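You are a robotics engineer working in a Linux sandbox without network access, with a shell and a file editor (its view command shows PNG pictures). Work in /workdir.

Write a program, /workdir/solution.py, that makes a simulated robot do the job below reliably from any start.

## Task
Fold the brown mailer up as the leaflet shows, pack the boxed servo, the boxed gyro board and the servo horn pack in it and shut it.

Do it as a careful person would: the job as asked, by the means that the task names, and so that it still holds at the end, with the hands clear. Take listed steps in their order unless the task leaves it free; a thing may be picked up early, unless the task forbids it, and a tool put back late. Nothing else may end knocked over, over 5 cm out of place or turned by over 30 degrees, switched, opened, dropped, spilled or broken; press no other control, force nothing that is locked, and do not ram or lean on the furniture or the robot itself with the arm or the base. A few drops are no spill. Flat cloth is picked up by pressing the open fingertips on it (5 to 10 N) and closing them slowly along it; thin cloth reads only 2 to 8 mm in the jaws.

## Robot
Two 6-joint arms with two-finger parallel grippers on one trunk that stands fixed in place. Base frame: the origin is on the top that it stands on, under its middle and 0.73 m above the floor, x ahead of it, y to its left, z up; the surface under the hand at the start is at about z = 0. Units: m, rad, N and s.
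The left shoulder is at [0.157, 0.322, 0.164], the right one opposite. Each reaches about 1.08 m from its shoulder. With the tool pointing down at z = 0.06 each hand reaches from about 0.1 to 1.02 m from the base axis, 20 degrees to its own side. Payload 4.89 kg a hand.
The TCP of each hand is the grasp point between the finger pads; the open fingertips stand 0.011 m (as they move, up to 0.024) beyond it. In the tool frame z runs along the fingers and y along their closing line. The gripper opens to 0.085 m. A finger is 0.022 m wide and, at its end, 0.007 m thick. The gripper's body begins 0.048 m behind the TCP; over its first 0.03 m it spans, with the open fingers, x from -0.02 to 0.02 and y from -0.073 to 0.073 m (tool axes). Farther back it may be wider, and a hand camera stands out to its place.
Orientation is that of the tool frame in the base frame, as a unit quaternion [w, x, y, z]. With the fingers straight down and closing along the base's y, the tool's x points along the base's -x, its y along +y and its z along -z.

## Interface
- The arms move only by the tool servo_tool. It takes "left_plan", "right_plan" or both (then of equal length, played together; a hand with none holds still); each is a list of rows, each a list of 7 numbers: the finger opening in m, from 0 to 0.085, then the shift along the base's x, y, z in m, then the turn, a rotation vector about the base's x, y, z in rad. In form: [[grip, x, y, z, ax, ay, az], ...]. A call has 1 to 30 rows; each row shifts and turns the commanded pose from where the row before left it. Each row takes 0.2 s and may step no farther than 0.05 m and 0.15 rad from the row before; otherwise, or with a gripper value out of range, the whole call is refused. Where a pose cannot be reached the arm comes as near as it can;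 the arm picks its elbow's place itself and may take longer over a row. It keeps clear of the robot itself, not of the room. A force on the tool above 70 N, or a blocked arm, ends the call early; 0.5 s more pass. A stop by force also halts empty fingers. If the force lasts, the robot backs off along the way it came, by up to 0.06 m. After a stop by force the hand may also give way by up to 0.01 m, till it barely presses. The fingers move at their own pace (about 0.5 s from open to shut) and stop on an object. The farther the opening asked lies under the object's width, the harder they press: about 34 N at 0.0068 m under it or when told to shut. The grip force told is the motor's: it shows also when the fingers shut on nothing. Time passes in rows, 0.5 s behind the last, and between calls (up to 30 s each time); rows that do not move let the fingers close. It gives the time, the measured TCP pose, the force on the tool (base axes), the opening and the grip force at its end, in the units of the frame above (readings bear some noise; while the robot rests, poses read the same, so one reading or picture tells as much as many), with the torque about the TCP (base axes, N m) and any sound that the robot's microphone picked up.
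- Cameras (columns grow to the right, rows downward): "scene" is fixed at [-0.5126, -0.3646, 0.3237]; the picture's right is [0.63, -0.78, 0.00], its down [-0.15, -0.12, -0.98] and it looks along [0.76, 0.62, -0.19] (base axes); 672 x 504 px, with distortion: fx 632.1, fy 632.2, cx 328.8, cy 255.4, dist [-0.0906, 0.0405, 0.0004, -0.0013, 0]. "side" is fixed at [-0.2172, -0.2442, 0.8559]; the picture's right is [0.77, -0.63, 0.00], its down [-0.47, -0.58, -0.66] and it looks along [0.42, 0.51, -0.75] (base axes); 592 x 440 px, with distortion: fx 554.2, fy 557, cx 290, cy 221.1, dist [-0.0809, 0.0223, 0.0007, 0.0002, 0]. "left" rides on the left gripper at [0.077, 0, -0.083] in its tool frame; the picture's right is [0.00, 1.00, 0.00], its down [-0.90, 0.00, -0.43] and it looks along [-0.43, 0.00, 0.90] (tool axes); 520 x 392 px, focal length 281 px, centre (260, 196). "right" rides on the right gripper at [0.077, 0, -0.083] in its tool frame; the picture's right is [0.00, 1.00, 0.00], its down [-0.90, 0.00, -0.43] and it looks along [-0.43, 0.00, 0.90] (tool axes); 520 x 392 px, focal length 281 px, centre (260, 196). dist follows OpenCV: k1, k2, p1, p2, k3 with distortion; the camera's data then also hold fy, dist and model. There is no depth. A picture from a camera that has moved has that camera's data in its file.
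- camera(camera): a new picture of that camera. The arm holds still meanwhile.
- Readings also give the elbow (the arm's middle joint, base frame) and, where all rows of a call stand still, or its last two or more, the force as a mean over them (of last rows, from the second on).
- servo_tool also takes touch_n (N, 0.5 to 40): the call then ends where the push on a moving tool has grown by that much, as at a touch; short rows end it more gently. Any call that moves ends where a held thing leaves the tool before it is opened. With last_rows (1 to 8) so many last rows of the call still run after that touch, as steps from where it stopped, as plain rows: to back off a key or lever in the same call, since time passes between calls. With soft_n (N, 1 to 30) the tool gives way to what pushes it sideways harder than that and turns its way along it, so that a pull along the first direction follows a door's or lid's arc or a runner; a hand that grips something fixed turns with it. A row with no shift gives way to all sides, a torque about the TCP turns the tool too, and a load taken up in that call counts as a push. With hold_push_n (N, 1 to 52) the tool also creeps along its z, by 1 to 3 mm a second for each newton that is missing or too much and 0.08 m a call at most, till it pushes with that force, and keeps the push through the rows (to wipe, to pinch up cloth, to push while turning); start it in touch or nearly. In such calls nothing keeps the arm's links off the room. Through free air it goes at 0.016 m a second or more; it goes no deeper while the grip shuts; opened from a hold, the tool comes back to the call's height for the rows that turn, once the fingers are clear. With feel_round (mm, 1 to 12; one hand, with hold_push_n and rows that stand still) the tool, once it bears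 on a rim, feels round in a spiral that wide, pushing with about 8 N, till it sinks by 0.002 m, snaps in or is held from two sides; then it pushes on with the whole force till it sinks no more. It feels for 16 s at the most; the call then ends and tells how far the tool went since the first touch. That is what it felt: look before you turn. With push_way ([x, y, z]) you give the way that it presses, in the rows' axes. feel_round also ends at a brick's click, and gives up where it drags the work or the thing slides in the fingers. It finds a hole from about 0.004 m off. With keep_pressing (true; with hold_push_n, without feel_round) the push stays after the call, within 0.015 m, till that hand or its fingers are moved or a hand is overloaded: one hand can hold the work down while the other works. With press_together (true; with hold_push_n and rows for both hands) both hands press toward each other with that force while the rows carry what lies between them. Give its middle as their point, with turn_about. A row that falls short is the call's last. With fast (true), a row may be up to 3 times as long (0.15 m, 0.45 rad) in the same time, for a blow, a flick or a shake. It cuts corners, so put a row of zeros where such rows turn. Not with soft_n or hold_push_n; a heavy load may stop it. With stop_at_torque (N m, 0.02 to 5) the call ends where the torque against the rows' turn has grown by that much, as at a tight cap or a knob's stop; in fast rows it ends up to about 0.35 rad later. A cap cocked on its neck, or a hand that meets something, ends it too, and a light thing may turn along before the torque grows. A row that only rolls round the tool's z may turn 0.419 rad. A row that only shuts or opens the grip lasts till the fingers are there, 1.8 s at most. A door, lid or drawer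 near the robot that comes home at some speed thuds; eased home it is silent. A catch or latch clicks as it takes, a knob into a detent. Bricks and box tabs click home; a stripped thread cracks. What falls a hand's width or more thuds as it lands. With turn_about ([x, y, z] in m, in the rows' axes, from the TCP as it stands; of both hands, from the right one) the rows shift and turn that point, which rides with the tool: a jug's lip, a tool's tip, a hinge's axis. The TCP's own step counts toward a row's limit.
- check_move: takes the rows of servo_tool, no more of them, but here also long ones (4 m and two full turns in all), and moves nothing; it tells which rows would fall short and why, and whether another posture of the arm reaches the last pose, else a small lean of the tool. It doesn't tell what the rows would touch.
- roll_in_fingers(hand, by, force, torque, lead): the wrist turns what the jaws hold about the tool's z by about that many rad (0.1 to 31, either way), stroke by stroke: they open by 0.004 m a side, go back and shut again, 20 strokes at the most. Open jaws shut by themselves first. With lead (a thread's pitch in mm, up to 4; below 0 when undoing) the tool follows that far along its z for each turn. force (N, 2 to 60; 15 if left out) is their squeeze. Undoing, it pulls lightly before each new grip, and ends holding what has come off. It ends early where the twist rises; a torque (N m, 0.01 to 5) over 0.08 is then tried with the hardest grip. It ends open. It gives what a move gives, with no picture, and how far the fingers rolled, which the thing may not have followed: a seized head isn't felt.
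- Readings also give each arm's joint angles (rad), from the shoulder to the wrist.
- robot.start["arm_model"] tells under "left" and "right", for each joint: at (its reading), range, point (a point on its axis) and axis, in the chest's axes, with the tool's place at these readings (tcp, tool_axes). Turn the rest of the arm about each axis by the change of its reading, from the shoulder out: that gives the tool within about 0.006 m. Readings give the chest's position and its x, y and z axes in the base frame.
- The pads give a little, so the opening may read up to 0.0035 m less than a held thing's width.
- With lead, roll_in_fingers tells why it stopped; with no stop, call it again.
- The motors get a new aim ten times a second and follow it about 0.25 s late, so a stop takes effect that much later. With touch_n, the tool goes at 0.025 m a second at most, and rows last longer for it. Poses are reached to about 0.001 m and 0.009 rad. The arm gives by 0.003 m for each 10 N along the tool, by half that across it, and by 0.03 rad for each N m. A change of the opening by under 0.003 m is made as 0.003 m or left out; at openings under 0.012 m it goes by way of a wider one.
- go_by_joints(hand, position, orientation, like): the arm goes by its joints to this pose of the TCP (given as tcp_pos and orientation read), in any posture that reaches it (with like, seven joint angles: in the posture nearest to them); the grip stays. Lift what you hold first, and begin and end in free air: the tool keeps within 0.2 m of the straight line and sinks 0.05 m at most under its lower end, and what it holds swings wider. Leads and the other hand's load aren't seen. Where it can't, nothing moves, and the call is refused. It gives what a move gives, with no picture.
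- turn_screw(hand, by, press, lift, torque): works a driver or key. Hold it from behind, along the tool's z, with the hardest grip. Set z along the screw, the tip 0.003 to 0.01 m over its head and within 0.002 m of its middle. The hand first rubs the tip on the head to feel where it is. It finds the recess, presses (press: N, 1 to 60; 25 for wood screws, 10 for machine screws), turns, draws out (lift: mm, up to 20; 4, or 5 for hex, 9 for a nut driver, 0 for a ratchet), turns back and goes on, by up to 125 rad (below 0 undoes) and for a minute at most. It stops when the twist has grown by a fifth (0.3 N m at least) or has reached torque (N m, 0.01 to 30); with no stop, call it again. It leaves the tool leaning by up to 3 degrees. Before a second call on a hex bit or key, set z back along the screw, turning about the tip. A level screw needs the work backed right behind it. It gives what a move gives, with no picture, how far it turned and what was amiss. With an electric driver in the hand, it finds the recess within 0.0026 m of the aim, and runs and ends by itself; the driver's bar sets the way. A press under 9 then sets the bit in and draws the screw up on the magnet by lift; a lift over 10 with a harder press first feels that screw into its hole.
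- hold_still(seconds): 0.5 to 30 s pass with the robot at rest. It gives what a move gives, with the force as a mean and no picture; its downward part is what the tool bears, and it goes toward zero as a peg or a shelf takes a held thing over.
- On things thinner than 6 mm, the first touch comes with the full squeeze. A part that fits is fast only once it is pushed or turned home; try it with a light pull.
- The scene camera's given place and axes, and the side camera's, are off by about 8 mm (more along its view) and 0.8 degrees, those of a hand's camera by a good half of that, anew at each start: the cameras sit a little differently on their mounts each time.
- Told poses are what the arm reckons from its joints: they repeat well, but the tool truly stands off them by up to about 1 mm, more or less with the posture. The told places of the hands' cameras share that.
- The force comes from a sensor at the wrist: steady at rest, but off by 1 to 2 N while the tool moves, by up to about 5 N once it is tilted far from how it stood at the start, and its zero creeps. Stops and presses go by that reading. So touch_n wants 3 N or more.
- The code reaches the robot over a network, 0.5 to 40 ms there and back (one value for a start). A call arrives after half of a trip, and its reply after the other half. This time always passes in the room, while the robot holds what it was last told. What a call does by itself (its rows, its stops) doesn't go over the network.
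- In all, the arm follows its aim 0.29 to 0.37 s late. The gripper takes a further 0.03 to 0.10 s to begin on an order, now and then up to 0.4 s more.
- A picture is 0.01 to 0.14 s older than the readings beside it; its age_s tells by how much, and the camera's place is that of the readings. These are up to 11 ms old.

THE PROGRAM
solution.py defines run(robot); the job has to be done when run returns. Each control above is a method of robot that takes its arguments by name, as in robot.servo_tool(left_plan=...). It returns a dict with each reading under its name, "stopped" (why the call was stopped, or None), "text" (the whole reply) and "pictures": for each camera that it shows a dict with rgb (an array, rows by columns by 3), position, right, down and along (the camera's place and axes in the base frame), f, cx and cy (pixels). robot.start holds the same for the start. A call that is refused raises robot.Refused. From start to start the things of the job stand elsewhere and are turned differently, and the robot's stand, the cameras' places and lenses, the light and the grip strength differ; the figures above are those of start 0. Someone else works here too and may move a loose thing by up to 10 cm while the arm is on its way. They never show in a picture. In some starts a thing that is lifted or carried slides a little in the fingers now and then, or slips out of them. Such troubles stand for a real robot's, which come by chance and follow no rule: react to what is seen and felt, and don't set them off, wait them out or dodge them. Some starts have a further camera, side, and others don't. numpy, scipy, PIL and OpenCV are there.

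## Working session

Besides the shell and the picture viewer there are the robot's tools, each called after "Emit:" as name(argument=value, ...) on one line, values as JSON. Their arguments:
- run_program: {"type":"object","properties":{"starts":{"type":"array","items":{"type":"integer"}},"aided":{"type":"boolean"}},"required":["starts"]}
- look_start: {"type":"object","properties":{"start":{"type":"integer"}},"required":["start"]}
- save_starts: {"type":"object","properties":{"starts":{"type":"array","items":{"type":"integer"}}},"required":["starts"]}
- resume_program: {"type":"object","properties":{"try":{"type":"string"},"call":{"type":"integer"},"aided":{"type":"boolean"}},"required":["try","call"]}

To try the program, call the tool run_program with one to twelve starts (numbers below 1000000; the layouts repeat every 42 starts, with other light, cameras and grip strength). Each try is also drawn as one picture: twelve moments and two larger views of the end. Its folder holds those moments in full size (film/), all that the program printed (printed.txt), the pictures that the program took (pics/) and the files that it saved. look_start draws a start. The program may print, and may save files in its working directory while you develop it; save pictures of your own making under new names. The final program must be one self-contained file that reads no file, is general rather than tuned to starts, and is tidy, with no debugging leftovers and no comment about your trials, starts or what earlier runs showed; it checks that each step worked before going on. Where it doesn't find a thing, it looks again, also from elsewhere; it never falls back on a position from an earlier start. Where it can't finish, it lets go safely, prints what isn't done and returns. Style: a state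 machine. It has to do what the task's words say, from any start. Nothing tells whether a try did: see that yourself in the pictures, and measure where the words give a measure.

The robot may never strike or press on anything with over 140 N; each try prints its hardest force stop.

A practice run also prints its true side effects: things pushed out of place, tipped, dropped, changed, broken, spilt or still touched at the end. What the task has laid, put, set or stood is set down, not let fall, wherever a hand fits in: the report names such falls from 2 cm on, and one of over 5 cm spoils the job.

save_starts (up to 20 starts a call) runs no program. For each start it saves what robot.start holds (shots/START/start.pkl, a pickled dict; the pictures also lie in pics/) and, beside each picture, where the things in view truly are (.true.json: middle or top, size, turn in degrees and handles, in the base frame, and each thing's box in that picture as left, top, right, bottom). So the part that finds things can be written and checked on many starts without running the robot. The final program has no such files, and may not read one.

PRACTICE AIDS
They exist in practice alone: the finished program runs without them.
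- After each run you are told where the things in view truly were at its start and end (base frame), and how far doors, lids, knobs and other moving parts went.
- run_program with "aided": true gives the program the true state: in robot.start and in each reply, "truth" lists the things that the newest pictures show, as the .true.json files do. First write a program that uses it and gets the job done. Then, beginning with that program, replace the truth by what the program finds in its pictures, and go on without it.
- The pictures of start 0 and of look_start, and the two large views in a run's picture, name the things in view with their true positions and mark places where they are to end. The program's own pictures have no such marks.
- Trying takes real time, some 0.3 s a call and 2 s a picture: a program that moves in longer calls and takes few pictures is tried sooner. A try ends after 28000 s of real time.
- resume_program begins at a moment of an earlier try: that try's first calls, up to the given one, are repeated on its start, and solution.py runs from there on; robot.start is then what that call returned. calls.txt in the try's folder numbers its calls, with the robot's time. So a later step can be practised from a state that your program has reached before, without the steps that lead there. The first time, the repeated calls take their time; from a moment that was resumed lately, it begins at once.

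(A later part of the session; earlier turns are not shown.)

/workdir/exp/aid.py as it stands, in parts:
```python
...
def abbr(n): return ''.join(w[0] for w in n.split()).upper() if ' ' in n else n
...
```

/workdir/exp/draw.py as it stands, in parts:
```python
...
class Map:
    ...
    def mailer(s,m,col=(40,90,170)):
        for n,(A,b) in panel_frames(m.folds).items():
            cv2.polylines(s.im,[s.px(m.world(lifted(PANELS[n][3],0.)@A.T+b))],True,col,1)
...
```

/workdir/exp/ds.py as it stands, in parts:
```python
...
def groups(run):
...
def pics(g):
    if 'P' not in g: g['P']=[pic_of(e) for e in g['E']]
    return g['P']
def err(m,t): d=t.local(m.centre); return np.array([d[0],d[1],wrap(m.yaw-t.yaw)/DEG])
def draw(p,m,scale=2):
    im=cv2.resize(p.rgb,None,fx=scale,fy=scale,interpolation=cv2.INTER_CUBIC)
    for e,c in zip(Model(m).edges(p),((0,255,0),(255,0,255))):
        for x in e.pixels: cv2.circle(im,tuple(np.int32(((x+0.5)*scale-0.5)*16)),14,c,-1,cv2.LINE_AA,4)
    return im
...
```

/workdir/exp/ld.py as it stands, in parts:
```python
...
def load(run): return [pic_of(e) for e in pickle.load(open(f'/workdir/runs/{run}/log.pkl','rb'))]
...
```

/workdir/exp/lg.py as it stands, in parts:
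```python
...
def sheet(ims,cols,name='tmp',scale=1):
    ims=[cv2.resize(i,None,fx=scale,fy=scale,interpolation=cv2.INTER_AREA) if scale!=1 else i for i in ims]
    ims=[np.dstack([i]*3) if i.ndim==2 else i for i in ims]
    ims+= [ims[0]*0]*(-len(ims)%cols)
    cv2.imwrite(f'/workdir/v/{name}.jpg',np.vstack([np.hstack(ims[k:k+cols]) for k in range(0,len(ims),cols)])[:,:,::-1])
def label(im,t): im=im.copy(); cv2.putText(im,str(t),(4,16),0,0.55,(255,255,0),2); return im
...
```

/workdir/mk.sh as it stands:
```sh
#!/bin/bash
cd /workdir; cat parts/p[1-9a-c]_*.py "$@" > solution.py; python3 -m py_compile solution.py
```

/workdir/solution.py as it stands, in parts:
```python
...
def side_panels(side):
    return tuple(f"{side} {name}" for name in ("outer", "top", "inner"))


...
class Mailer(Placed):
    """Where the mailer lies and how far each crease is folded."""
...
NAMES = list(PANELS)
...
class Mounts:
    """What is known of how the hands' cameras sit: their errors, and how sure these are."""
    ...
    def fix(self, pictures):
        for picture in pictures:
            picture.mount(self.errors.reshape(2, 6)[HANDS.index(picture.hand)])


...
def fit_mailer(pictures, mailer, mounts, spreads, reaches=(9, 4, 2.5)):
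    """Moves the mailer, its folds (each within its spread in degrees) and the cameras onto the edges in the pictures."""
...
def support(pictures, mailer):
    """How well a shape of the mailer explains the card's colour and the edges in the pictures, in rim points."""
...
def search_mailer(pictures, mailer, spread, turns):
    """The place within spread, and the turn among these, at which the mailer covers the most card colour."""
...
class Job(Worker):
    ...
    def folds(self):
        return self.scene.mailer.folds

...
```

```bash
cd /workdir; cat parts/p2_arms.py
```

```text
# ---------------------------------------------------------------- the arms' build

SHOULDER = np.array([0.06, -0.42, 0.164])
MIRROR = np.diag([1.0, -1.0, 1.0])
UPPER_ARM, FOREARM, WRIST_SIDE, WRIST_LINK, TOOL_LENGTH = 0.425, 0.392, 0.134, 0.1, 0.242
JOINT_LOW = np.array([-2.9, -1.55, 0.2, -1.05, 0.3, -2.98])
JOINT_HIGH = np.array([2.9, 1.85, 2.8, 4.65, 2.84, 2.98])
CAMERA_PLACE = np.array([0.077, 0.0, -0.083])
CAMERA_AXES = np.column_stack([[0, 1, 0], unit([-0.9026, 0, -0.4305]), unit([-0.4305, 0, 0.9026])])
WIDE_OPEN = 0.085


def foot_of(hand):
    return SHOULDER * [1, -1 if hand == "left" else 1, 0]


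def tip_length(opening):
    """How far the fingertips stand beyond the TCP."""
    return np.sqrt(0.0575 ** 2 - (opening / 2 - 0.0057) ** 2) - 0.033


def tip_pose(tip, axes, opening=0.0):
    """The TCP pose that puts the middle between the fingertips at tip."""
    return np.asarray(tip) - axes[:, 2] * tip_length(opening), axes


def solve_joints(hand, pose):
    """Joint angles for a TCP pose with the elbow up, or None."""
    place, axes = pose
    if hand == "left":
        place, axes = MIRROR @ place, MIRROR @ axes @ MIRROR
    z = axes[:, 2]
    wrist = place - TOOL_LENGTH * z - SHOULDER
    reach = np.hypot(wrist[0], wrist[1])
    if reach < WRIST_SIDE + 0.03:
        return None
    pan = wrap(np.arctan2(wrist[1], wrist[0]) - np.arcsin(WRIST_SIDE / reach))
    ahead, aside = heading(pan), heading(pan + np.pi / 2)
    bend = np.arccos(np.clip(z @ aside, -0.999, 0.999))
    link = np.cross(z, aside) / np.sin(bend)
    end = wrist - WRIST_LINK * link
    out, high = end @ ahead, end[2]
    cosine = (out ** 2 + high ** 2 - UPPER_ARM ** 2 - FOREARM ** 2) / (2 * UPPER_ARM * FOREARM)
    if abs(cosine) > 1:
        return None
    elbow = np.arccos(cosine)
    lift = np.arctan2(out, high) - np.arctan2(FOREARM * np.sin(elbow), UPPER_ARM + FOREARM * cosine)
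    pitch = (lift + elbow - np.arctan2(-link[2], link @ ahead) + 1.335) % (2 * np.pi) - 1.335
    roll = np.arctan2(np.cross(axes[:, 0], link) @ z, -link @ axes[:, 0])
    joints = np.array([pan, lift, elbow, pitch, bend, roll])
    return joints if np.all((joints > JOINT_LOW) & (joints < JOINT_HIGH)) else None


def skeleton(hand, joints):
    """The TCP pose, and the rows shoulder, sideways axis, elbow, forearm's end, wrist centre."""
    pan, lift, elbow, pitch, bend, roll = joints
    ahead, aside = heading(pan), heading(pan + np.pi / 2)

    def raised(angle):
        return np.sin(angle) * ahead + np.cos(angle) * UP

    middle = SHOULDER + UPPER_ARM * raised(lift)
    end = middle + FOREARM * raised(lift + elbow)
    link = raised(lift + elbow - pitch + np.pi / 2)
    across = raised(lift + elbow - pitch + np.pi)
    wrist = end + WRIST_SIDE * aside + WRIST_LINK * link
    z = np.cos(bend) * aside + np.sin(bend) * across
    normal = np.sin(bend) * aside - np.cos(bend) * across
    x = -np.cos(roll) * link + np.sin(roll) * normal
    y = np.sin(roll) * link + np.cos(roll) * normal
    place, axes = wrist + TOOL_LENGTH * z, np.column_stack([x, y, z])
    bones = np.array([SHOULDER, aside, middle, end, wrist])
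    if hand == "left":
        return (MIRROR @ place, MIRROR @ axes @ MIRROR), bones @ MIRROR
    return (place, axes), bones


def balls(a, b, radius, step):
    centres = dots(a, b, step)
    return np.column_stack([centres, np.full(len(centres), radius)])


@lru_cache(maxsize=None)
def hand_balls(opening_mm):
    """The gripper and its camera as balls (x, y, z, radius) in the tool frame."""
    half, tip = opening_mm * MM / 2, tip_length(opening_mm * MM)
    swing = 0.699 - np.arcsin((half - 0.0057) / 0.0575)
    crank = (0.0306 + 0.0317 * np.cos(swing - 0.119), -0.0835 + 0.0317 * np.sin(swing - 0.119))
    knuckle = (half + 0.0255, tip - 0.051)
    parts = [balls((0, 0, -0.138), (0, 0, -0.102), 0.0385, 0.018),
             balls((0.083, -0.011, -0.093), (0.083, 0.011, -0.093), 0.018, 0.011),
             balls((0.05, 0, -0.1), (0.05, 0, -0.12), 0.018, 0.02)]
    parts += [balls((-0.042, y, -0.09), (-0.042, y, -0.11), 0.015, 0.02) for y in (-0.01, 0.01)]
    for x, a, b, radius in (
            (0.007, (half + 0.0035, tip - 0.004), (half + 0.0035, tip - 0.036), 0.004),
            (0.006, (half + 0.006, tip - 0.036), knuckle, 0.007),
            (0.006, knuckle, crank, 0.007),
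            (0.006, crank, (0.0306, -0.0835), 0.008),
            (0.012, (0.0132, -0.0775), (half + 0.0065, tip - 0.0445), 0.0075)):
        parts += [balls((u * x, v * a[0], a[1]), (u * x, v * b[0], b[1]), radius, 0.011)
                  for u in (-1, 1) for v in (-1, 1)]
    return np.vstack(parts)


def place_hand(pose, opening):
    shape = hand_balls(round(opening / MM))
    return np.column_stack([pose[0] + shape[:, :3] @ pose[1].T, shape[:, 3]])


def spread(a, b, radius, count):
    share = np.linspace(0, 1, count)[:, None]
    return np.hstack([a + share * (b - a), np.full((count, 1), radius)])


class Body:
    """One arm in one posture, as groups of balls."""

    def __init__(self, hand, joints, opening):
        pose, (shoulder, aside, middle, end, wrist) = skeleton(hand, joints)
        z = pose[1][:, 2]
        self.joints = joints
        self.outreach = np.cross(wrist - shoulder, aside)[2] * (1 if hand == "right" else -1)
        self.upper = np.vstack([spread(shoulder - 0.1 * UP, shoulder + 0.02 * UP, 0.061, 5),
                                spread(shoulder + 0.038 * aside, shoulder + 0.158 * aside, 0.061, 5),
                                spread(shoulder + 0.138 * aside, middle + 0.138 * aside, 0.052, 14)])
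        self.fore = np.vstack([spread(middle + 0.027 * aside, middle + 0.147 * aside, 0.056, 5),
                               spread(middle + 0.007 * aside, end + 0.007 * aside, 0.041, 14)])
        self.wrist = np.vstack([spread(end - 0.013 * aside, end + WRIST_SIDE * aside, 0.041, 7),
                                spread(end + WRIST_SIDE * aside, wrist, 0.041, 5),
                                spread(wrist - 0.02 * z, wrist + 0.1 * z, 0.041, 6)])
        self.hand = place_hand(pose, opening)
        self.links = np.vstack([self.fore, self.wrist])
        self.moving = np.vstack([self.links, self.hand])
        self.arm = np.vstack([self.upper, self.links])
        self.whole = np.vstack([self.arm, self.hand])

    def gaps(self):
        """The room to itself, the pole, the table and the walls, beyond the margins to keep."""
        flat, radii = self.whole[:, :2], self.whole[:, 3:]
        return {
            "joints": 0.15 * np.minimum(self.joints - JOINT_LOW, JOINT_HIGH - self.joints).min() - 0.01,
            "outreach": self.outreach - 0.11,
            "itself": min(gap(np.vstack([self.wrist, self.hand]), self.upper) - 0.04, gap(self.hand, self.fore) - 0.02),
            "pole": gap(self.moving, POLE) - 0.008,
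            "table": (self.links[:, 2] - self.links[:, 3]).min() - 0.02,
            "room": min((flat - radii - ROOM_LOW).min(), (ROOM_HIGH - flat - radii).min()),
        }

    def gaps_to(self, near):
        return {
            "arm": min(gap(self.whole, near.upper) - 0.04, gap(self.upper, near.moving) - 0.04,
                       gap(self.moving, near.links) - 0.025, gap(self.links, near.hand) - 0.025),
            "hand": gap(self.hand, near.hand) - 0.008,
        }


def gap(a, b):
    return (cdist(a[:, :3], b[:, :3]) - a[:, 3:] - b[:, 3]).min()


def clearance(tree, shape):
    """The room between balls and a tree of points."""
    return min(1.0, (tree.query(shape[:, :3], distance_upper_bound=0.15)[0] - shape[:, 3]).min())


POLE = np.vstack([balls((0, 0, 0.01), (0, 0, 0.065), 0.056, 0.02), balls((0, 0, 0.1), (-0.167, 0, 0.8), 0.028, 0.02)])
ROOM_LOW, ROOM_HIGH = np.array([-0.33, -0.92]), np.array([0.67, 0.8])


# Postures in which an arm waits: facing ahead, inward or outward.
RESTS = np.array([(pan, lift, elbow, lift + elbow, np.pi / 2, 0.0)
                  for pan, lift, elbow in ((-0.1, -0.3, 1.25), (1.25, -0.55, 1.42), (-1.0, -0.45, 1.33))])
RESTING = {hand: [Body(hand, joints, WIDE_OPEN) for joints in RESTS] for hand in HANDS}
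SWINGING = np.vstack([Body(hand, RESTS[0] + [pan, 0.3, 0, 0, 0, 0], WIDE_OPEN).upper[5:13]
                      for hand in HANDS for pan in (0.0, 0.3, 0.6, 0.9, 1.2)])
JOINT_WEIGHT = np.array([0.7, 0.7, 0.55, 0.3, 0.28, 0.1])


class Surroundings:
    """Tells how much room a travelling arm has, beyond the margins that it should keep."""

    def __init__(self, hand, opening, neighbour, cloud, margin):
        self.hand, self.opening, self.neighbour, self.margin = hand, opening, neighbour, margin
        self.tree = cKDTree(cloud)

    def gaps(self, joints):
        body = Body(self.hand, joints, self.opening)
        return {**body.gaps(), **body.gaps_to(self.neighbour),
                "low": (body.hand[:, 2] - body.hand[:, 3]).min() - self.margin,
                "things": clearance(self.tree, body.whole) - self.margin}

    def room(self, joints):
        return -1.0 if joints is None else min(self.gaps(joints).values())


def line(a, b, weights, step):
    return np.linspace(a, b, int(np.linalg.norm((b - a) * weights) / step) + 2)


def plan_path(gaps, start, goal, weights, low, high, rounds):
    """States that lead from start to goal with no gap shut (two trees grown together), or None."""
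    rng = np.random.default_rng(1)
    at_goal = gaps(goal)
    allowed = {name: min(0.0, value - 0.001, at_goal[name] - 0.001) for name, value in gaps(start).items()}

    def clear(state):
        return all(value >= allowed.get(name, 0.0) for name, value in gaps(state).items())

    def free(a, b):
        return all(clear(state) for state in rng.permutation(line(a, b, weights, 0.012)[1:]))

    def grow(tree, aim, far):
        distances = np.linalg.norm((np.array([node for node, _ in tree]) - aim) * weights, axis=1)
        nearest = int(np.argmin(distances))
        node = tree[nearest][0]
        new = node + min(1.0, far / max(distances[nearest], 1e-6)) * (aim - node)
        if not free(node, new):
            return None
        tree.append((new, nearest))
        return new

    def branch(tree):
        nodes, index = [], len(tree) - 1
        while index is not None:
            node, index = tree[index]
            nodes.append(node)
        return nodes

    if free(start, goal):
        return [start, goal]
    trees = [[(start, None)], [(goal, None)]]
    for count in range(rounds):
        new = grow(trees[count % 2], rng.uniform(low, high), 0.12)
        if new is not None and grow(trees[1 - count % 2], new, np.inf) is not None:
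            path = branch(trees[0])[::-1] + branch(trees[1])[1:]
            break
    else:
        return None
    path = [path[0]] + [state for a, b in zip(path, path[1:]) for state in line(a, b, weights, 0.06)[1:]]
    short = [start]
    while len(path) > 1:
        skip = next(k for k in range(len(path) - 1, 0, -1) if k == 1 or free(path[0], path[k]))
        path = path[skip:]
        short.append(path[0])
    return short


def plan_travel(space, start, goal):
    """TCP poses that take an arm from one posture to another through free space, or None."""
    slack = np.array([0.4, 0.6, 0.6, 0.6, 0.5, 0.6])
    low = np.maximum(np.minimum(start, goal) - slack, JOINT_LOW)
    high = np.minimum(np.maximum(start, goal) + slack, JOINT_HIGH)
    path = plan_path(space.gaps, start, goal, JOINT_WEIGHT, low, high, 2000)
    return path and [skeleton(space.hand, joints)[0]
                     for a, b in zip(path, path[1:]) for joints in (*line(a, b, JOINT_WEIGHT, 0.035)[1:], b)]


# ---------------------------------------------------------------- driving the arms

class Arms:
    """Moves the hands and keeps the newest readings."""

    def __init__(self, robot):
        self.robot = robot
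        self.reading = robot.start
        self.grip = {hand: WIDE_OPEN for hand in HANDS}
        self.aim = {hand: self.pose(hand) for hand in HANDS}
        self.clicks = 0

    def keep(self, reading):
        self.reading = reading
        self.clicks += sum(row.count("click") for row in reading["text"].splitlines() if row.startswith("heard"))

    def pose(self, hand):
        w, x, y, z = self.reading[hand + "_orientation"]
        return np.array(self.reading[hand + "_tcp_pos"]), Rotation.from_quat([x, y, z, w]).as_matrix()

    def opening(self, hand):
        return float(np.clip(self.reading[hand + "_opening"], 0.0, WIDE_OPEN))

    def tip(self, hand):
        place, axes = self.pose(hand)
        return place + axes[:, 2] * tip_length(self.opening(hand))

    def force(self, hand):
        return np.array(self.reading[hand + "_wrist_force"])

    def squeezes(self, hand):
        return self.reading[hand + "_finger_force"] > 3

    def joints(self, hand):
        return np.delete(self.reading[hand + "_joint angles"], 2)

    def body(self, hand):
        return Body(hand, self.joints(hand), self.opening(hand))

    def play(self, hand, rows, **options):
        """Runs rows of (opening, shift, turn); tells whether they ran without a stop."""
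        plan = [[float(opening), *map(float, shift), *map(float, rotvec)] for opening, shift, rotvec in rows]
        for first in range(0, len(plan), 30):
            self.keep(self.robot.servo_tool(**{hand + "_plan": plan[first:first + 30]}, **options))
            if self.reading["stopped"] or options:
                self.aim[hand] = self.pose(hand)
            if self.reading["stopped"]:
                return False
        return True

    def follow(self, hand, poses, step=0.02, openings=None, **options):
        """Goes through the poses in straight rows of at most this step."""
        rows, (place, axes) = [], self.aim[hand]
        for index, pose in enumerate(poses):
            if openings is not None:
                self.grip[hand] = openings[index]
            shift, rotvec = pose[0] - place, turn_between(axes, pose[1])
            count = int(max(np.linalg.norm(shift) / step, np.linalg.norm(rotvec) / min(0.14, 12 * step))) + 1
            rows += [(self.grip[hand], shift / count, rotvec / count)] * count
            place, axes = self.aim[hand] = pose
        return self.play(hand, rows, **options)

    def shift(self, hand, by, step=0.02, **options):
        place, axes = self.aim[hand]
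        return self.follow(hand, [(place + by, axes)], step, **options)

    def stand(self, hand, rows=2, **options):
        return self.play(hand, [(self.grip[hand], np.zeros(3), np.zeros(3))] * rows, **options)

    def set_grip(self, hand, opening, rows=2):
        if abs(opening - self.grip[hand]) > 1e-4:
            self.grip[hand] = opening
            self.stand(hand, rows)

    def miss(self, hand, pose):
        place, axes = self.pose(hand)
        return np.linalg.norm(place - pose[0]) + 0.1 * np.linalg.norm(turn_between(axes, pose[1]))

    def wait(self, seconds):
        self.keep(self.robot.hold_still(seconds=float(seconds)))

    def travel(self, hand, pose, cloud, margin=0.02):
        """Goes to a pose along a planned way through free space; tells whether it got there without a stop."""
        goal = solve_joints(hand, pose)
        space = Surroundings(hand, max(self.opening(hand), self.grip[hand]), self.body(other(hand)), cloud, margin)
        poses = None if goal is None else plan_travel(space, self.joints(hand), goal)
        if poses is None:
            raise Trouble(f"there is no free way for the {hand} hand")
        self.aim[hand] = self.pose(hand)
        return self.follow(hand, poses, 0.048) and self.miss(hand, pose) < 0.006
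```

```bash
cd /workdir; ./mk.sh; cat > exp/c4.py <<'EOF'
from ds import *
import solution as SOL
run=sys.argv[1]
G=groups(run); M=Mounts(pickle.load(open(f'/tmp/mounts_{run}.pkl','rb')),np.eye(12)*1e10)
SOL.PLACE_SPREAD=(0.0004,0.0004,0.002)
ims=[]
for g in G:
    if g['tag']=='glance':
        F=fit_mailer(pics(g),g['true'],M,{n:(0.7 if n in g['seen'] else 4) for n in NAMES})
        print(g['n'],g['state'],g['E'][0]['hand'],round(F.agreement,2),F.count)
        if F.agreement<0.7: ims.append(label(draw(pics(g)[0],F.mailer,1),f"{g['n']} {F.agreement:.2f}"))
sheet(ims[:12],3)
EOF
OMP_NUM_THREADS=1 python3 exp/c4.py 053_start0
```

```text
55 ('place_blank',) right 0.79 97
65 ('place_blank',) left 0.46 171
75 ('place_blank',) left 0.47 48
86 ('place_blank',) right 0.67 60
96 ('place_blank',) left 0.76 100
106 ('place_blank',) right 0.67 48
119 ('raise_front',) right 0.84 148
125 ('raise_front',) left 0.85 104
146 ('raise_back',) right 0.88 81
155 ('raise_back',) left 0.88 143
160 ('raise_back',) right 0.53 32
181 ('raise_back',) right 0.91 76
190 ('raise_back',) left 0.78 138
196 ('raise_back',) right 0.95 348
215 ('press_back',) right 0.97 62
223 ('press_back',) left 0.73 122
229 ('press_back',) right 0.98 183
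247 ('fold_ear', 'left', 'back') right 0.75 100
252 ('fold_ear', 'left', 'back') left 0.57 92
265 ('fold_ear', 'left', 'front') left 0.83 170
281 ('fold_ear', 'right', 'back') right 0.83 50
290 ('fold_ear', 'right', 'back') left 0.99 114
294 ('fold_ear', 'right', 'back') right 0.7 102
309 ('fold_ear', 'right', 'front') right 0.89 167
323 ('lift_side', 'right') right 0.12 27
340 ('right_back', 'right') right 0.73 152
354 ('roll_side', 'right') right 0.37 118
382 ('lift_side', 'left') right 0.99 78
389 ('lift_side', 'left') right 0.98 178
394 ('lift_side', 'left') left 0.25 27
412 ('roll_side', 'left') left 0.4 121
441 ('pack', 'servo horn pack') right 0.62 167
457 ('pack', 'boxed gyro board') right 0.96 169
495 ('pack', 'boxed servo') right 0.98 177
503 ('fold_wing', 'right') right 0.99 82
512 ('fold_wing', 'right') left 0.93 220
516 ('fold_wing', 'right') right 0.99 194
535 ('fold_wing', 'left') right 0.99 128
542 ('fold_wing', 'left') right 0.92 124
547 ('fold_wing', 'left') left 0.98 263
564 ('bend_flap',) right 0.98 131
572 ('bend_flap',) left 0.95 170
577 ('bend_flap',) right 0.99 253
594 ('shut_lid',) right 0.87 182
599 ('shut_lid',) left 0.95 199
```

View /workdir/v/tmp.jpg

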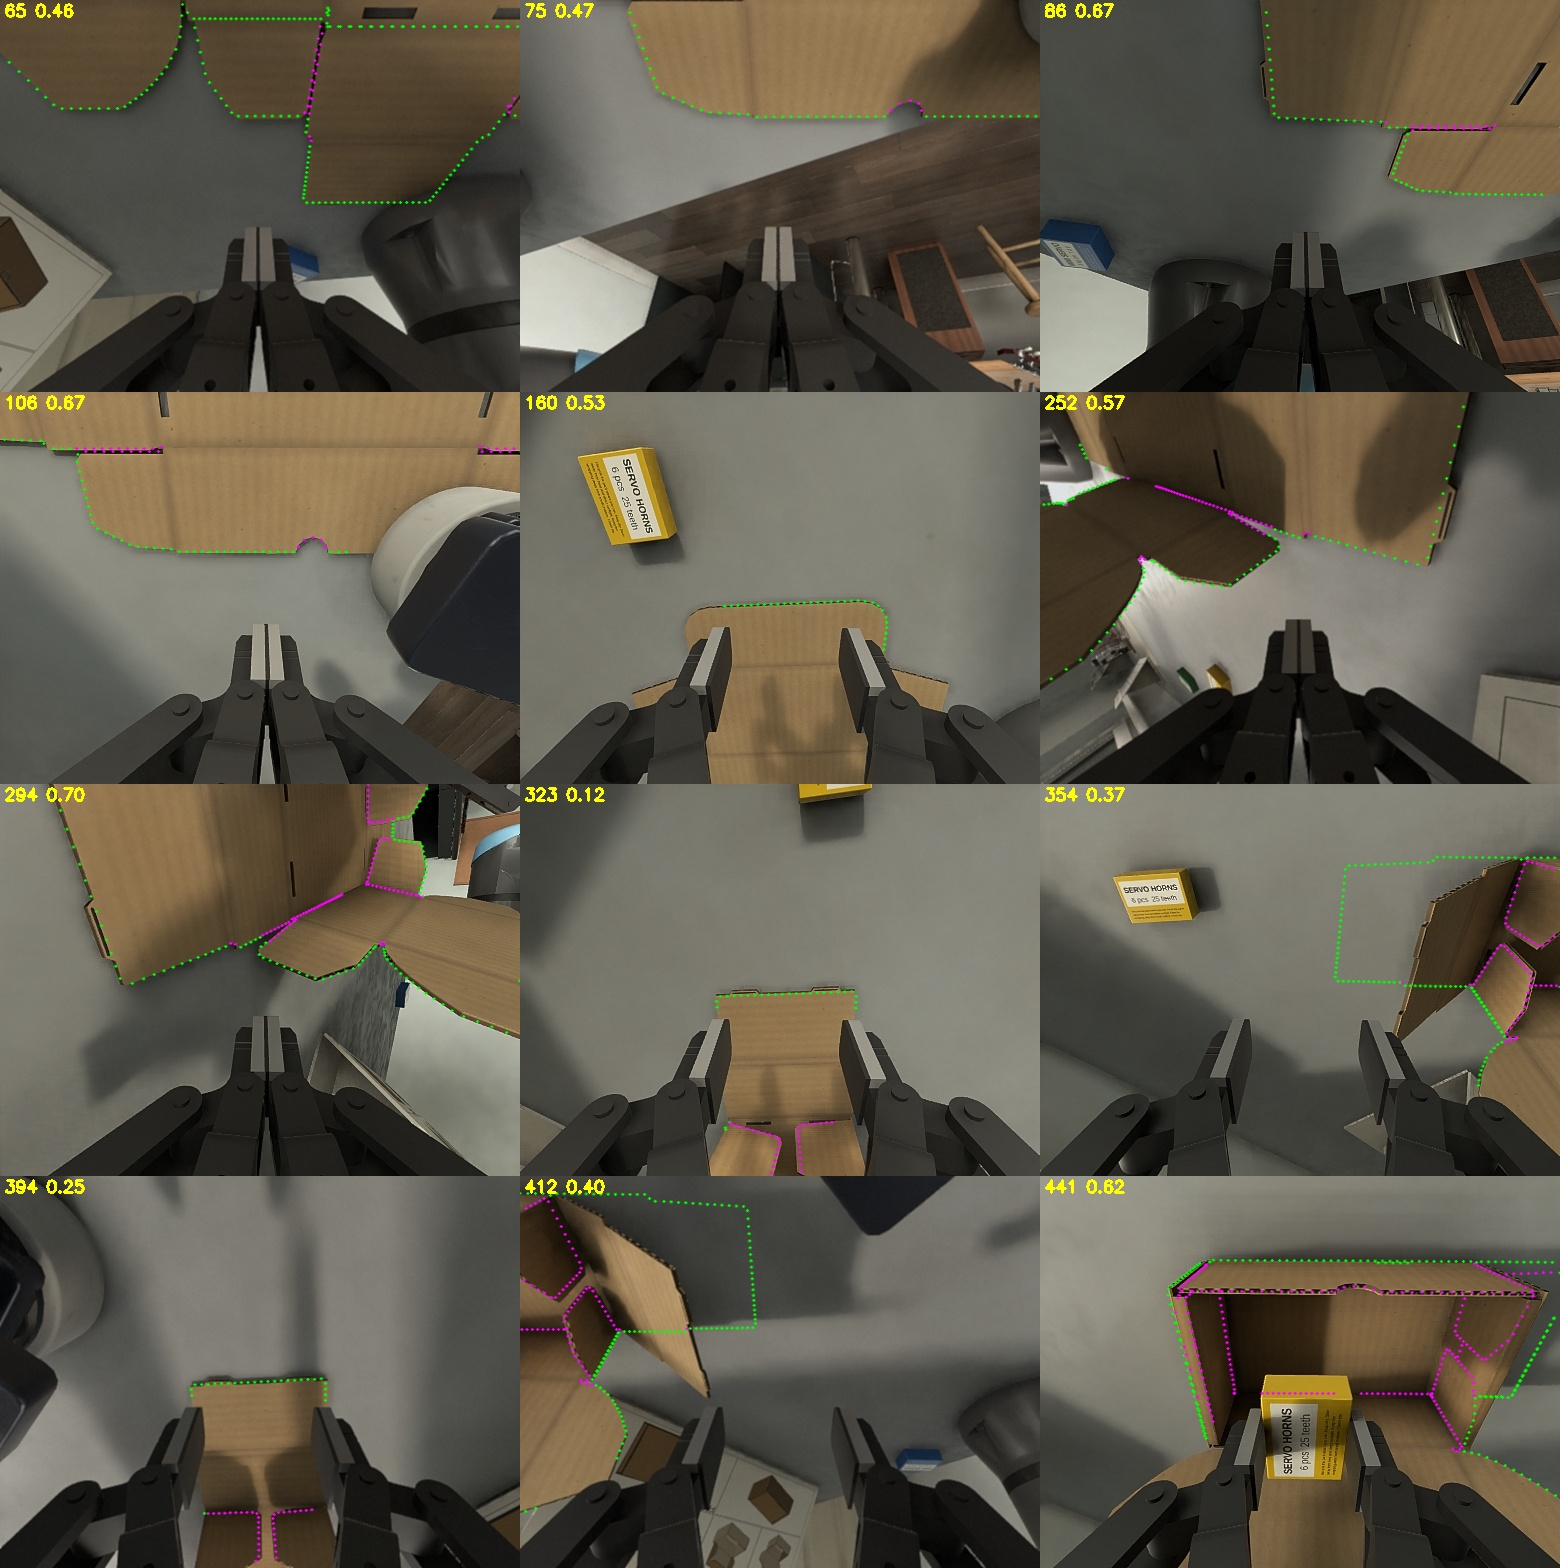

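```bash
cd /workdir; cat > exp/c5.py <<'EOF'
from ds import *
import solution as SOL
def scan(pictures, mailer, name, angles):
    trials=[Mailer(mailer.centre,mailer.yaw,mailer.folds|{name:a}) for a in angles]
    s=[support(pictures,t) for t in trials]
    return trials[int(np.argmax(s))], np.array(s)
def expected_of(g):
    st=g['state']; b=g['E'][0]['belief'][2]; k=st[0]
    names={'raise_front':['front','left front ear','right front ear'],'raise_back':['back','lid'],'press_back':['back','left back ear','right back ear'],
       'right_back':['back'],'bend_flap':['flap'],'shut_lid':['lid','flap']}.get(k,[])
    if k=='fold_ear': names=[f'{st[1]} {st[2]} ear']
    if k=='lift_side': names=[st[1]+' outer']
    if k=='fold_wing': names=[st[1]+' wing']
    if k=='roll_side': return {n:90. for n in (*side_panels(st[1]),st[1]+' front ear',st[1]+' back ear','front','back')}
    return {n:b[n] for n in names}
if __name__=='__main__':
  run=sys.argv[1]; mode=sys.argv[2]
  G=groups(run); M=Mounts(); MT=pickle.load(open(f'/tmp/mounts_{run}.pkl','rb')); folds={}
  for g in G:
    t0=time.time(); P=pics(g); T=g['true']
    if g['tag']=='survey':
        F=fit_mailer(P,Mailer(T.centre+[.004,-.004,0],T.yaw+0.03),M,{}); M=F.mounts
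    elif g['tag']=='look':
        b=g['E'][0]['belief']; ex=expected_of(g); m=Mailer(b[0],b[1],folds|ex); M.fix(P)
        if g['state'][0]=='place_blank': m=search_mailer(P,m,0.06,range(-28,29,4))
        if mode=='top': P=P[:1]
        for n in list(ex)[:1]: m,s=scan(P,m,n,np.arange(-8,125,4))
        sp={n:(6 if abs(v)>3 or n in ex else 1.5) for n,v in m.folds.items()}
        if m.folds['back']>20: sp|={'lid':4,'flap':3,'left wing':3,'right wing':3}
        F=fit_mailer(P,m,M,sp if any(m.folds.values()) else {}); folds=F.mailer.folds if ex else folds
        if mode!='fixed' or g['state'][0]=='place_blank': M=F.mounts
    else: continue
    bad=' '.join(f'{abbr(k)}={v:.0f}({F.mailer.folds[k]:.0f})' for k,v in sorted(g['seen'].items()) if abs(v-F.mailer.folds[k])>2.5)
    print(g['n'],' '.join(g['state'])[:20].ljust(20),len(P),np.round(err(F.mailer,T),1),f'{F.agreement:.2f}',F.count,bad,f'{time.time()-t0:.1f}s', np.round((M.errors-MT)*1000).astype(int) if g['tag']=='survey' or g['state'][0] in('raise_front','shut_lid') else '')
EOF
export OMP_NUM_THREADS=1; (python3 exp/c5.py 053_start0 run > /tmp/a.txt 2>&1 &  python3 exp/c5.py 053_start6 run > /tmp/b.txt 2>&1; wait); cat /tmp/a.txt /tmp/b.txt
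```

```text
6 search               12 [-0.5 -0.1  0.2] 0.97 1575  1.9s [ 2  1  0  1 -2 -2  1  1  0  2 -1  0]
62 place_blank          1 [-0.5 -0.1 -0.2] 0.94 228  0.2s 
73 place_blank          1 [ 0.1 -0.3  0.1] 0.96 249  0.2s 
82 place_blank          1 [0.2 0.2 0. ] 0.98 209  0.2s 
93 place_blank          1 [-0.5 -1.6 -0.1] 0.99 222  0.2s 
104 place_blank          1 [-1.3 -1.  -0.1] 0.97 228  0.2s 
115 place_blank          1 [ 0.1  0.5 -0. ] 0.94 188  0.2s 
137 raise_front          3 [ 0.2  0.1 -0. ] 0.91 637  1.3s [ 0  1  1  2 -1 -1  1  1  0  2  0  0]
174 raise_back           3 [-0.7 -0.7  0.1] 0.96 706  1.4s 
207 raise_back           3 [-1.  -0.8 -0.1] 0.91 740  1.5s 
239 press_back           3 [-0.9 -0.9 -0. ] 0.94 825  1.5s 
259 fold_ear left back   3 [-0.9 -0.6  0.1] 0.86 809 LBE=92(90) RW=-1(-4) 1.7s 
272 fold_ear left front  3 [-0.2 -0.4  0.2] 0.92 838 LFE=92(77) 1.8s 
302 fold_ear right back  3 [-0.4  0.  -0. ] 0.89 903 back=74(70) LFE=92(77) LW=0(3) lid=-0(6) RBE=95(99) 1.8s 
317 fold_ear right front 3 [-0.7 -0.6 -0.1] 0.97 951 back=75(72) LFE=91(78) lid=-0(5) RBE=95(98) 1.6s 
334 lift_side right      3 [-1.3 -0.4 -0.1] 0.96 922 LFE=91(78) RBE=95(98) 1.4s 
347 right_back right     3 [-1.2 -0.4  0.1] 0.86 661 LFE=91(78) lid=1(4) 1.4s 
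375 roll_side right      1 [-3.5 -2.6  0.5] 0.80 354 front=90(93) LBE=92(94) LFE=91(78) RI=97(90) RT=83(90) 0.5s 
405 lift_side left       3 [-0.4 -1.3 -0.5] 0.94 806 front=90(93) LFE=91(80) RI=97(89) RO=90(96) RT=83(89) 1.5s 
431 roll_side left       1 [-0.6  0.5 -0.2] 0.97 479 LI=91(89) RBE=90(92) RI=97(89) RO=90(97) RT=82(89) 0.5s 
449 pack servo horn pack 1 [-2.9 -2.4 -0.2] 0.91 327 front=90(93) LI=91(88) RT=82(89) 0.2s 
465 pack boxed gyro boar 1 [-2.7 -3.  -0. ] 0.92 334 front=90(93) LI=91(87) RT=82(89) 0.2s 
476 pack boxed servo     1 [-2.  -1.6 -0.1] 0.92 334 front=90(93) RBE=90(94) RFE=90(92) RI=97(89) RO=90(96) RT=82(89) 0.2s 
486 pack boxed servo     1 [ 0.6 -0.8 -0.3] 0.90 314 RBE=90(93) RI=97(88) RT=82(88) 0.3s 
501 pack boxed servo     1 [-2.8 -2.4 -0. ] 0.94 328 front=90(93) LI=91(87) RT=82(89) 0.2s 
525 fold_wing right      3 [-1.3 -0.6  0.2] 0.97 815 LI=92(88) RI=97(88) 2.0s 
555 fold_wing left       3 [ 0.  -0.8  0. ] 0.97 764 LI=92(88) RBE=90(92) RI=97(88) RT=82(88) RW=89(93) 1.4s 
585 bend_flap            3 [-0.9 -1.1 -0.4] 0.91 673 flap=38(11) LI=92(88) lid=-1(1) RT=82(87) 1.3s 
610 shut_lid             3 [-1.1 -0.6  0.1] 1.00 746 LI=92(88) RBE=90(92) RI=97(88) RT=82(87) RW=89(92) 1.6s [ 0  0  1  1 -1 -1  0  0  1  1  1  0]
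6 search               12 [ 0.2 -0.   0.3] 0.98 1655  1.8s [ 0  0  1  1  1  0  2  4 -2  4 -2 -4]
77 place_blank          1 [1.8 2.3 0.4] 0.92 230  0.2s 
89 place_blank          1 [2.5 0.8 0.1] 0.92 228  0.3s 
100 place_blank          1 [2.3 0.7 0.3] 0.90 215  0.2s 
111 place_blank          1 [2.6 0.5 0.3] 0.92 183  0.2s 
120 place_blank          1 [0.5 1.3 0.4] 0.90 144  0.3s 
132 place_blank          1 [ 2.4 -1.3  0.3] 0.89 161  0.2s 
144 place_blank          1 [ 1.9 -1.   0.1] 0.92 164  0.3s 
156 place_blank          1 [ 0.8 -1.2  0.2] 0.91 195  0.3s 
165 place_blank          1 [1.  1.9 0.2] 0.85 220  0.2s 
176 place_blank          1 [ 0.1  0.7 -0.1] 0.83 221  0.3s 
197 raise_front          3 [0.5 0.6 0.2] 0.89 681  1.6s [-1  1  1  2  2  0  0  2  1  3  1 -3]
234 raise_back           3 [-1.1  0.7  0.1] 0.88 701  2.0s 
252 raise_back           3 [-1.2  0.8 -0.1] 0.93 868  1.9s 
268 press_back           3 [-0.7  1.1  0.1] 0.92 690 front=84(87) RBE=-8(-5) 1.5s 
296 fold_ear right back  3 [ 0.8  4.  -0.8] 0.79 827 LBE=-8(-1) RBE=90(92) 1.3s 
312 fold_ear right front 3 [0.7 0.5 0. ] 0.94 721 LBE=-8(-1) 1.6s 
340 fold_ear left back   3 [-1.5 -0.3 -0.1] 0.92 898 LBE=93(97) RBE=89(92) 1.4s 
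355 fold_ear left front  3 [-1.3 -0.4 -0.1] 0.92 897 LBE=92(97) RBE=89(92) 1.3s 
380 lift_side right      3 [-0.2  0.5  0.4] 0.96 879 LBE=92(96) RBE=89(93) RFE=92(95) 1.3s 
394 right_back right     3 [-0.7  0.7  0.4] 0.92 685 LBE=92(96) RBE=89(93) RFE=92(97) 1.2s 
416 roll_side right      1 [-3.2 -1.2 -0.1] 0.90 291 LBE=92(97) RI=94(89) RT=86(89) 0.5s 
445 lift_side left       3 [ 0.2 -0.4 -0. ] 0.91 719 LBE=92(96) RI=94(89) RO=90(92) RT=86(89) 1.3s 
470 roll_side left       1 [1.4 0.2 0. ] 0.93 313 RI=94(90) RO=90(93) RT=86(89) 0.4s 
492 pack servo horn pack 1 [ 2.1 -0.3  0.1] 0.96 248 LT=92(89) RI=94(91) RO=90(93) RT=86(90) 0.2s 
510 pack boxed gyro boar 1 [1.  0.2 0.1] 0.98 226 LT=92(88) RI=94(88) 0.2s 
528 pack boxed servo     1 [1.7 1.4 0.1] 1.00 216 LT=92(88) RI=94(88) 0.1s 
544 fold_wing right      3 [-0.   0.3  0.1] 0.93 896 LT=91(88) RI=94(89) 1.4s 
566 fold_wing left       3 [-0.5 -1.1  0.4] 0.91 764 LFE=90(86) RBE=90(86) RI=94(89) RT=85(89) 1.4s 
597 bend_flap            3 [-0.4  0.6  0.3] 0.85 791 flap=38(20) LBE=90(87) LFE=90(86) LT=91(87) RT=85(88) 1.5s 
614 shut_lid             3 [ 0.1 -0.3  0.1] 0.99 761 LFE=90(85) LT=91(87) RBE=90(85) RFE=90(87) RI=94(88) 1.4s [ 0  1  2  2  1 -1  0  1  1  0  1 -3]
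```

```bash
cd /workdir; cat > exp/c6.py <<'EOF'
from c5 import *
ims=[]
for run,n,name in (('053_start0',272,'left front ear'),('053_start0',585,'flap'),('053_start6',597,'flap'),('053_start6',296,'right back ear')):
    G=groups(run); g=[g for g in G if g['n']==n][0]; M=Mounts(pickle.load(open(f'/tmp/mounts_{run}.pkl','rb'))); P=pics(g); M.fix(P); T=g['true']
    A=np.arange(-8,125,4)
    for p in P: m,s=scan([p],T,name,A); print(run,n,name,T.folds[name],A[s.argmax()],np.round(s-s.max()).astype(int))
    ims+=[draw(p,T,1) for p in P]
sheet(ims,3)
EOF
OMP_NUM_THREADS=1 python3 exp/c6.py
```

```text
053_start0 272 left front ear 91.6 88 [-25 -24 -23 -22 -20 -18 -16 -16 -16 -15 -15 -13 -13 -13 -13 -12 -10 -10
  -9  -8  -7  -6  -3  -1   0   0  -1   0  -1  -2  -5  -5  -7  -9]
053_start0 272 left front ear 91.6 92 [-46 -46 -45 -42 -40 -39 -38 -36 -34 -29 -26 -26 -24 -22 -22 -20 -18 -14
  -9  -5  -2   0  -1  -3  -2   0  -1  -3  -5  -9 -11 -13 -13 -13]
053_start0 272 left front ear 91.6 76 [-14  -9  -7 -10 -13 -13 -13 -13 -12 -13 -12 -11 -10  -9  -8  -8  -7  -5
  -4  -2  -1   0  -1  -3  -4  -6  -7  -9  -9 -11 -12 -13 -14 -15]
053_start0 585 flap 38.3 36 [-155 -141 -129 -114  -99  -79  -21  -40  -34  -27  -22    0   -1  -20
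  -32  -38  -34  -31  -30  -30  -31  -33  -35  -38  -38  -39  -39  -40
  -39  -37  -33  -31  -30  -28]
053_start0 585 flap 38.3 112 [-27 -25 -28 -28 -28 -28 -26 -23 -20 -16 -13  -3  -3  -3  -3  -5  -8 -10
 -10 -11 -11 -11 -11 -11  -7  -6  -3  -3  -2  -1   0   0  -7 -11]
053_start0 585 flap 38.3 40 [-59 -57 -52 -47 -44 -42 -42 -38 -36 -17  -5  -2   0 -12 -15 -16 -17 -19
 -21 -22 -23 -22 -19 -19 -18 -17 -17 -16 -15 -16 -14 -12 -11 -10]
053_start6 597 flap 37.8 36 [-91 -88 -85 -80 -77 -73 -71 -24 -37 -34 -23   0  -6 -24 -27 -23 -22 -23
 -38 -38 -43 -45 -45 -45 -44 -45 -45 -45 -47 -49 -51 -50 -49 -49]
053_start6 597 flap 37.8 116 [-28 -28 -29 -28 -28 -26 -24 -20 -17 -11  -4  -3  -3  -3  -8 -10 -11 -12
 -12 -13 -12 -13 -12 -11 -11 -11  -8  -2  -3  -3  -2   0  -2  -5]
053_start6 597 flap 37.8 28 [-32 -30 -27 -25 -18  -7  -9 -18 -17   0 -12  -1  -5 -16 -19 -18 -18 -21
 -20 -21 -21 -18 -20 -19 -18 -17 -17 -18 -18 -18 -19 -17 -15 -14]
053_start6 296 right back ear 89.6 104 [-39 -39 -36 -36 -33 -31 -28 -25 -23 -20 -19 -19 -18 -18 -18 -16 -16 -15
 -15 -14 -12  -9  -5  -1  -1  -1  -1  -1   0   0   0   0   0  -2]
053_start6 296 right back ear 89.6 88 [ -7  -4  -3  -4  -7 -11 -11 -12 -13 -14 -13 -13 -13 -12 -12 -11 -11  -9
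  -8  -7  -5  -4  -3   0   0  -1  -4  -5  -4  -6  -7  -7  -7  -8]
053_start6 296 right back ear 89.6 92 [-56 -55 -54 -51 -50 -49 -48 -47 -46 -41 -40 -37 -35 -33 -31 -28 -25 -19
 -10  -8  -7  -6  -5  -3   0   0  -2  -3  -8  -7  -5  -4  -6  -8]
```

View /workdir/v/tmp.jpg

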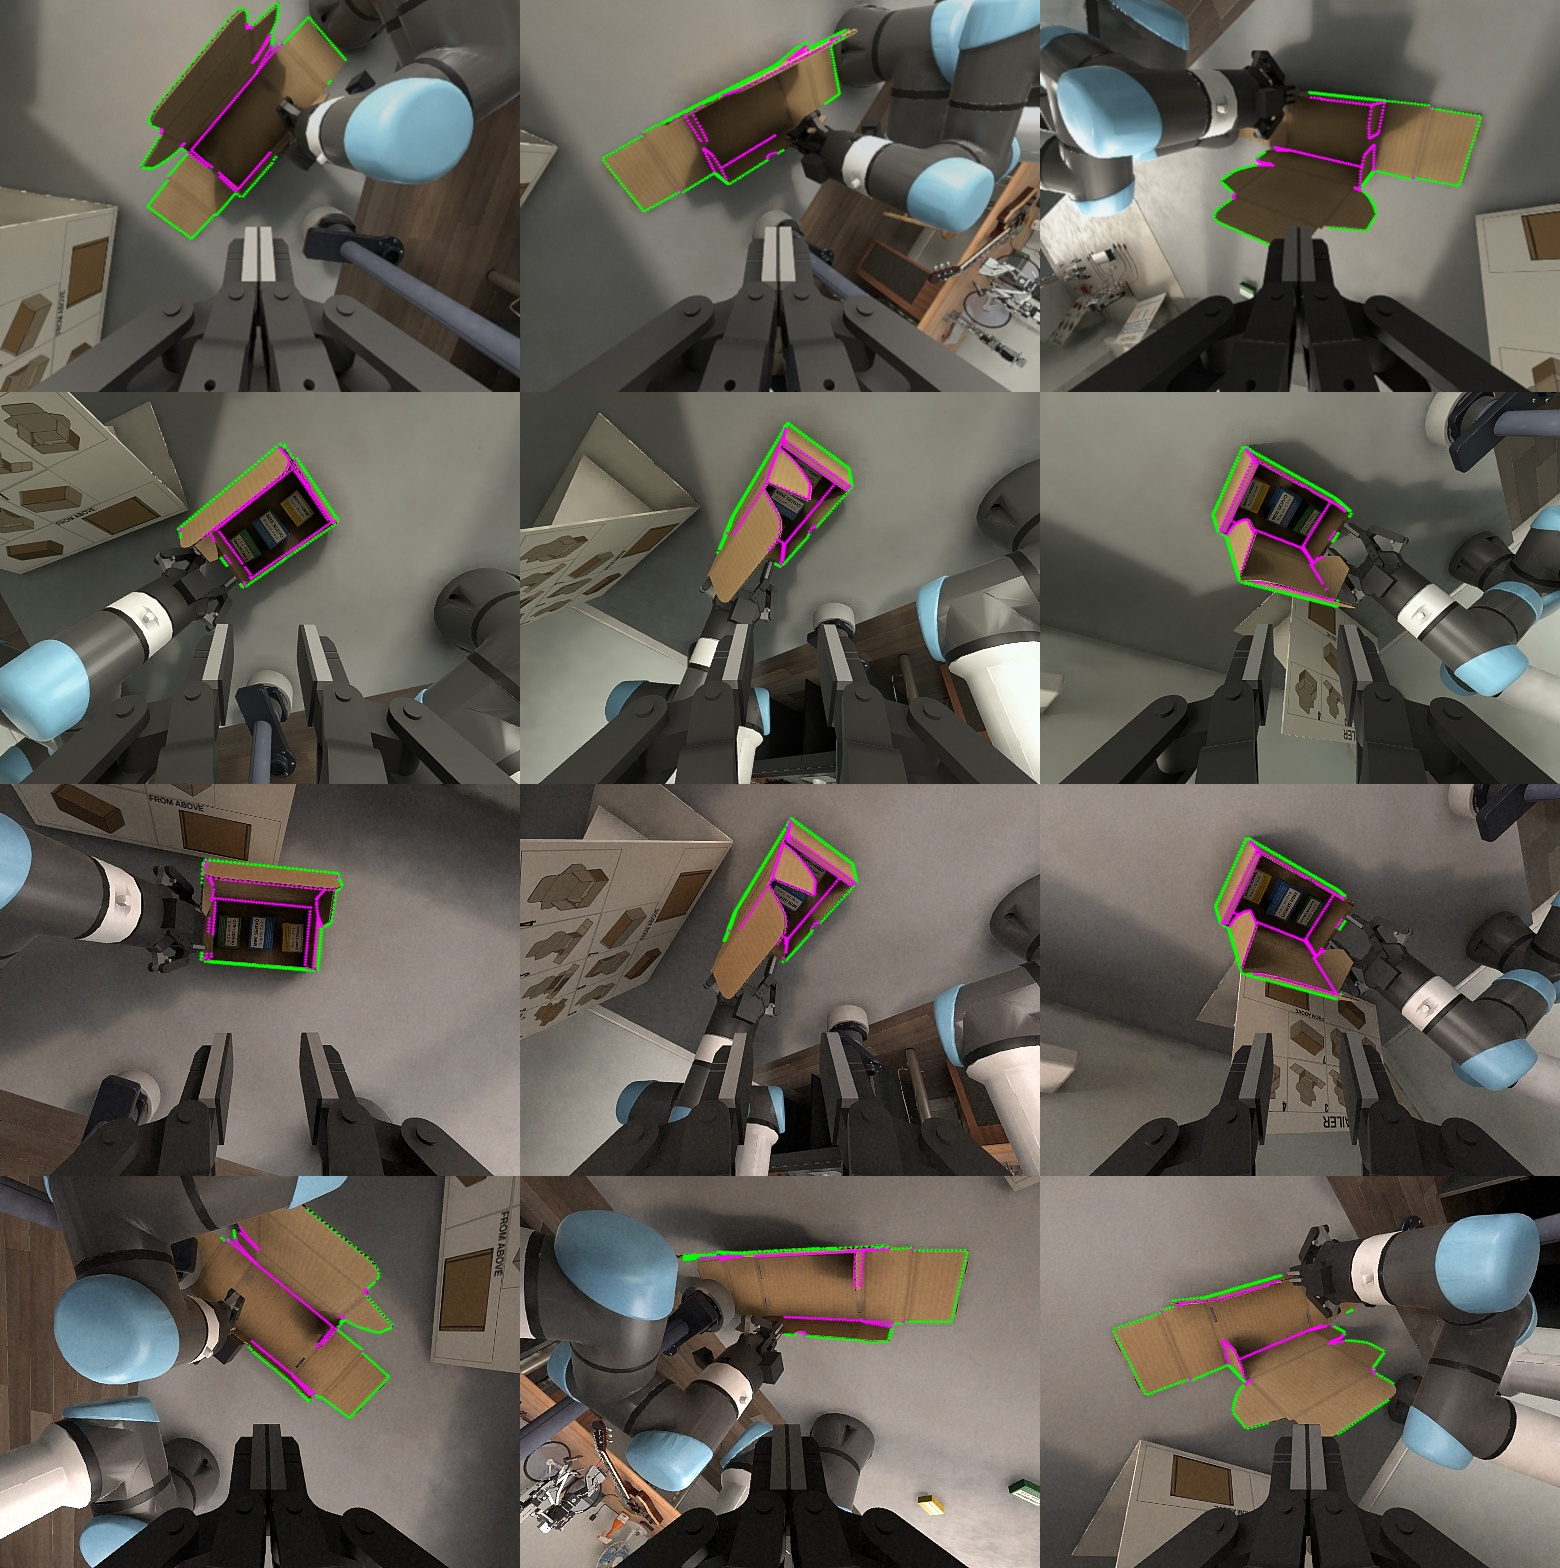

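```bash
cd /workdir; for r in 0 6 23; do echo "--- $r"; grep -A9 "roll_side" runs/053_start$r/printed.txt | cut -c1-170 | head -60; done
```

```text
--- 0
== #352 t=1050 cpu=144 15:17:34 roll_side right
    fit r0 hold 0 room 14 #352
    #366 t=1080.4 ['heard: click, click']
    look (0.241,-0.080,315.0) err -7.3,-3.0,-0.8  lid=0(7) RI=97(90) RT=83(90)
    CHEAT
== #375 t=1099 cpu=146 15:18:57 lift_side left
    carried to (0.320,-0.120,315.0) #387
    fit l0 hold 0 room 8 #391
    look (0.319,-0.122,315.0) err -7.5,4.6,1.4  lid=0(7)
    CHEAT
== #410 t=1208 cpu=158 15:21:06 roll_side left
    fit l1 hold 0 room 14 #410
    #423 t=1235.0 ['heard: click, click']
    look (0.319,-0.122,315.0) err -2.6,-2.7,-3.0  lid=0(7)
    CHEAT
== #431 t=1250 cpu=159 15:22:09 pack servo horn pack
    fit r0 hold None room 14 #433
    glance (0.319,-0.122,315.0) err -2.0,0.4,-0.5  
    look (0.320,-0.122,315.0) err -1.5,2.9,-0.9  lid=0(7)
    CHEAT
--- 6
== #398 t=1343 cpu=284 15:23:32 roll_side right
    fit r0 hold 0 room 14 #398
    glance (0.320,-0.122,285.0) err -3.1,2.8,-0.1  
    CHEAT
    #408 t=1367.3 ['heard: click, click']
    look (0.320,-0.122,285.0) err -6.5,2.2,0.4  lid=1(-2) RI=94(90) RT=86(90)
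    CHEAT
== #416 t=1385 cpu=285 15:24:24 lift_side left
    carried to (0.360,-0.160,285.0) #426
    fit l0 hold 0 room 14 #432
--
== #450 t=1491 cpu=295 15:26:17 roll_side left
    fit l0 hold 0 room 14 #450
    glance (0.360,-0.160,285.0) err 0.1,-2.5,-0.6  
    #462 t=1518.5 ['heard: click, click']
    look (0.360,-0.160,285.0) err -0.8,-1.5,-0.6  lid=0(-2)
== #470 t=1533 cpu=296 15:27:14 pack servo horn pack
    fit r0 hold None room 14 #472
    glance (0.360,-0.160,285.0) err -3.2,2.3,-0.3  
    CHEAT
    look (0.360,-0.160,285.0) err -0.4,-3.7,-0.4  lid=0(-2)
--- 23
== #309 t=985 cpu=216 15:18:26 roll_side left
    fit l0 hold 0 room 13 #309
    #315 t=1003.6 ['stopped in row 16 (left hand): the held thing left the tool; the commanded pose is now the measured one']
    look (0.241,0.083,210.0) err 20.0,-3.1,-3.7  back=81(90) LI=67(90)
    CHEAT
== #347 t=1057 cpu=218 15:20:21 roll_side left
    fit l0 hold 0 room 13 #347
    glance (0.241,0.083,210.0) err 2.9,0.1,0.3  
    look (0.241,0.083,210.0) err 17.3,-4.3,-3.9  back=74(90) LBE=97(90) LFE=102(90)
    CHEAT
== #383 t=1128 cpu=219 15:21:54 roll_side left
    fit l0 hold 0 room 13 #383
    #387 t=1142.2 ['heard: click, click']
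    look (0.241,0.083,210.0) err 14.6,-4.4,-3.5  back=74(90) LBE=94(90) LFE=94(90)
    CHEAT
== #402 t=1172 cpu=221 15:22:50 lift_side right
    carried to (0.320,0.120,225.0) #414
    fit r0 hold 0 room 8 #418
    look (0.319,0.120,225.0) err 1.2,0.1,0.3  LI=40(90) LO=26(90) LT=63(90)
== #437 t=1284 cpu=233 15:24:44 roll_side right
    fit r0 hold 0 room 14 #437
    glance (0.319,0.120,225.0) err 1.9,-1.8,0.5  
    #467 t=1339.4 ['stopped in row 4 (right hand): the held thing left the tool; the commanded pose is now the measured one']
    look (0.320,0.120,225.0) err 0.8,-1.8,3.2  back=81(90) RI=72(90)
    CHEAT
== #474 t=1351 cpu=234 15:26:05 roll_side right
    fit r0 hold 0 room 14 #474
    #480 t=1367.0 ['stopped in row 11 (right hand): the force on the tool passed its limit at 82 N (the readings are from after th']
  the right hand was stopped
Not done: dev stop: troubles.
calls 486 t 1389.8 cpu 235
```

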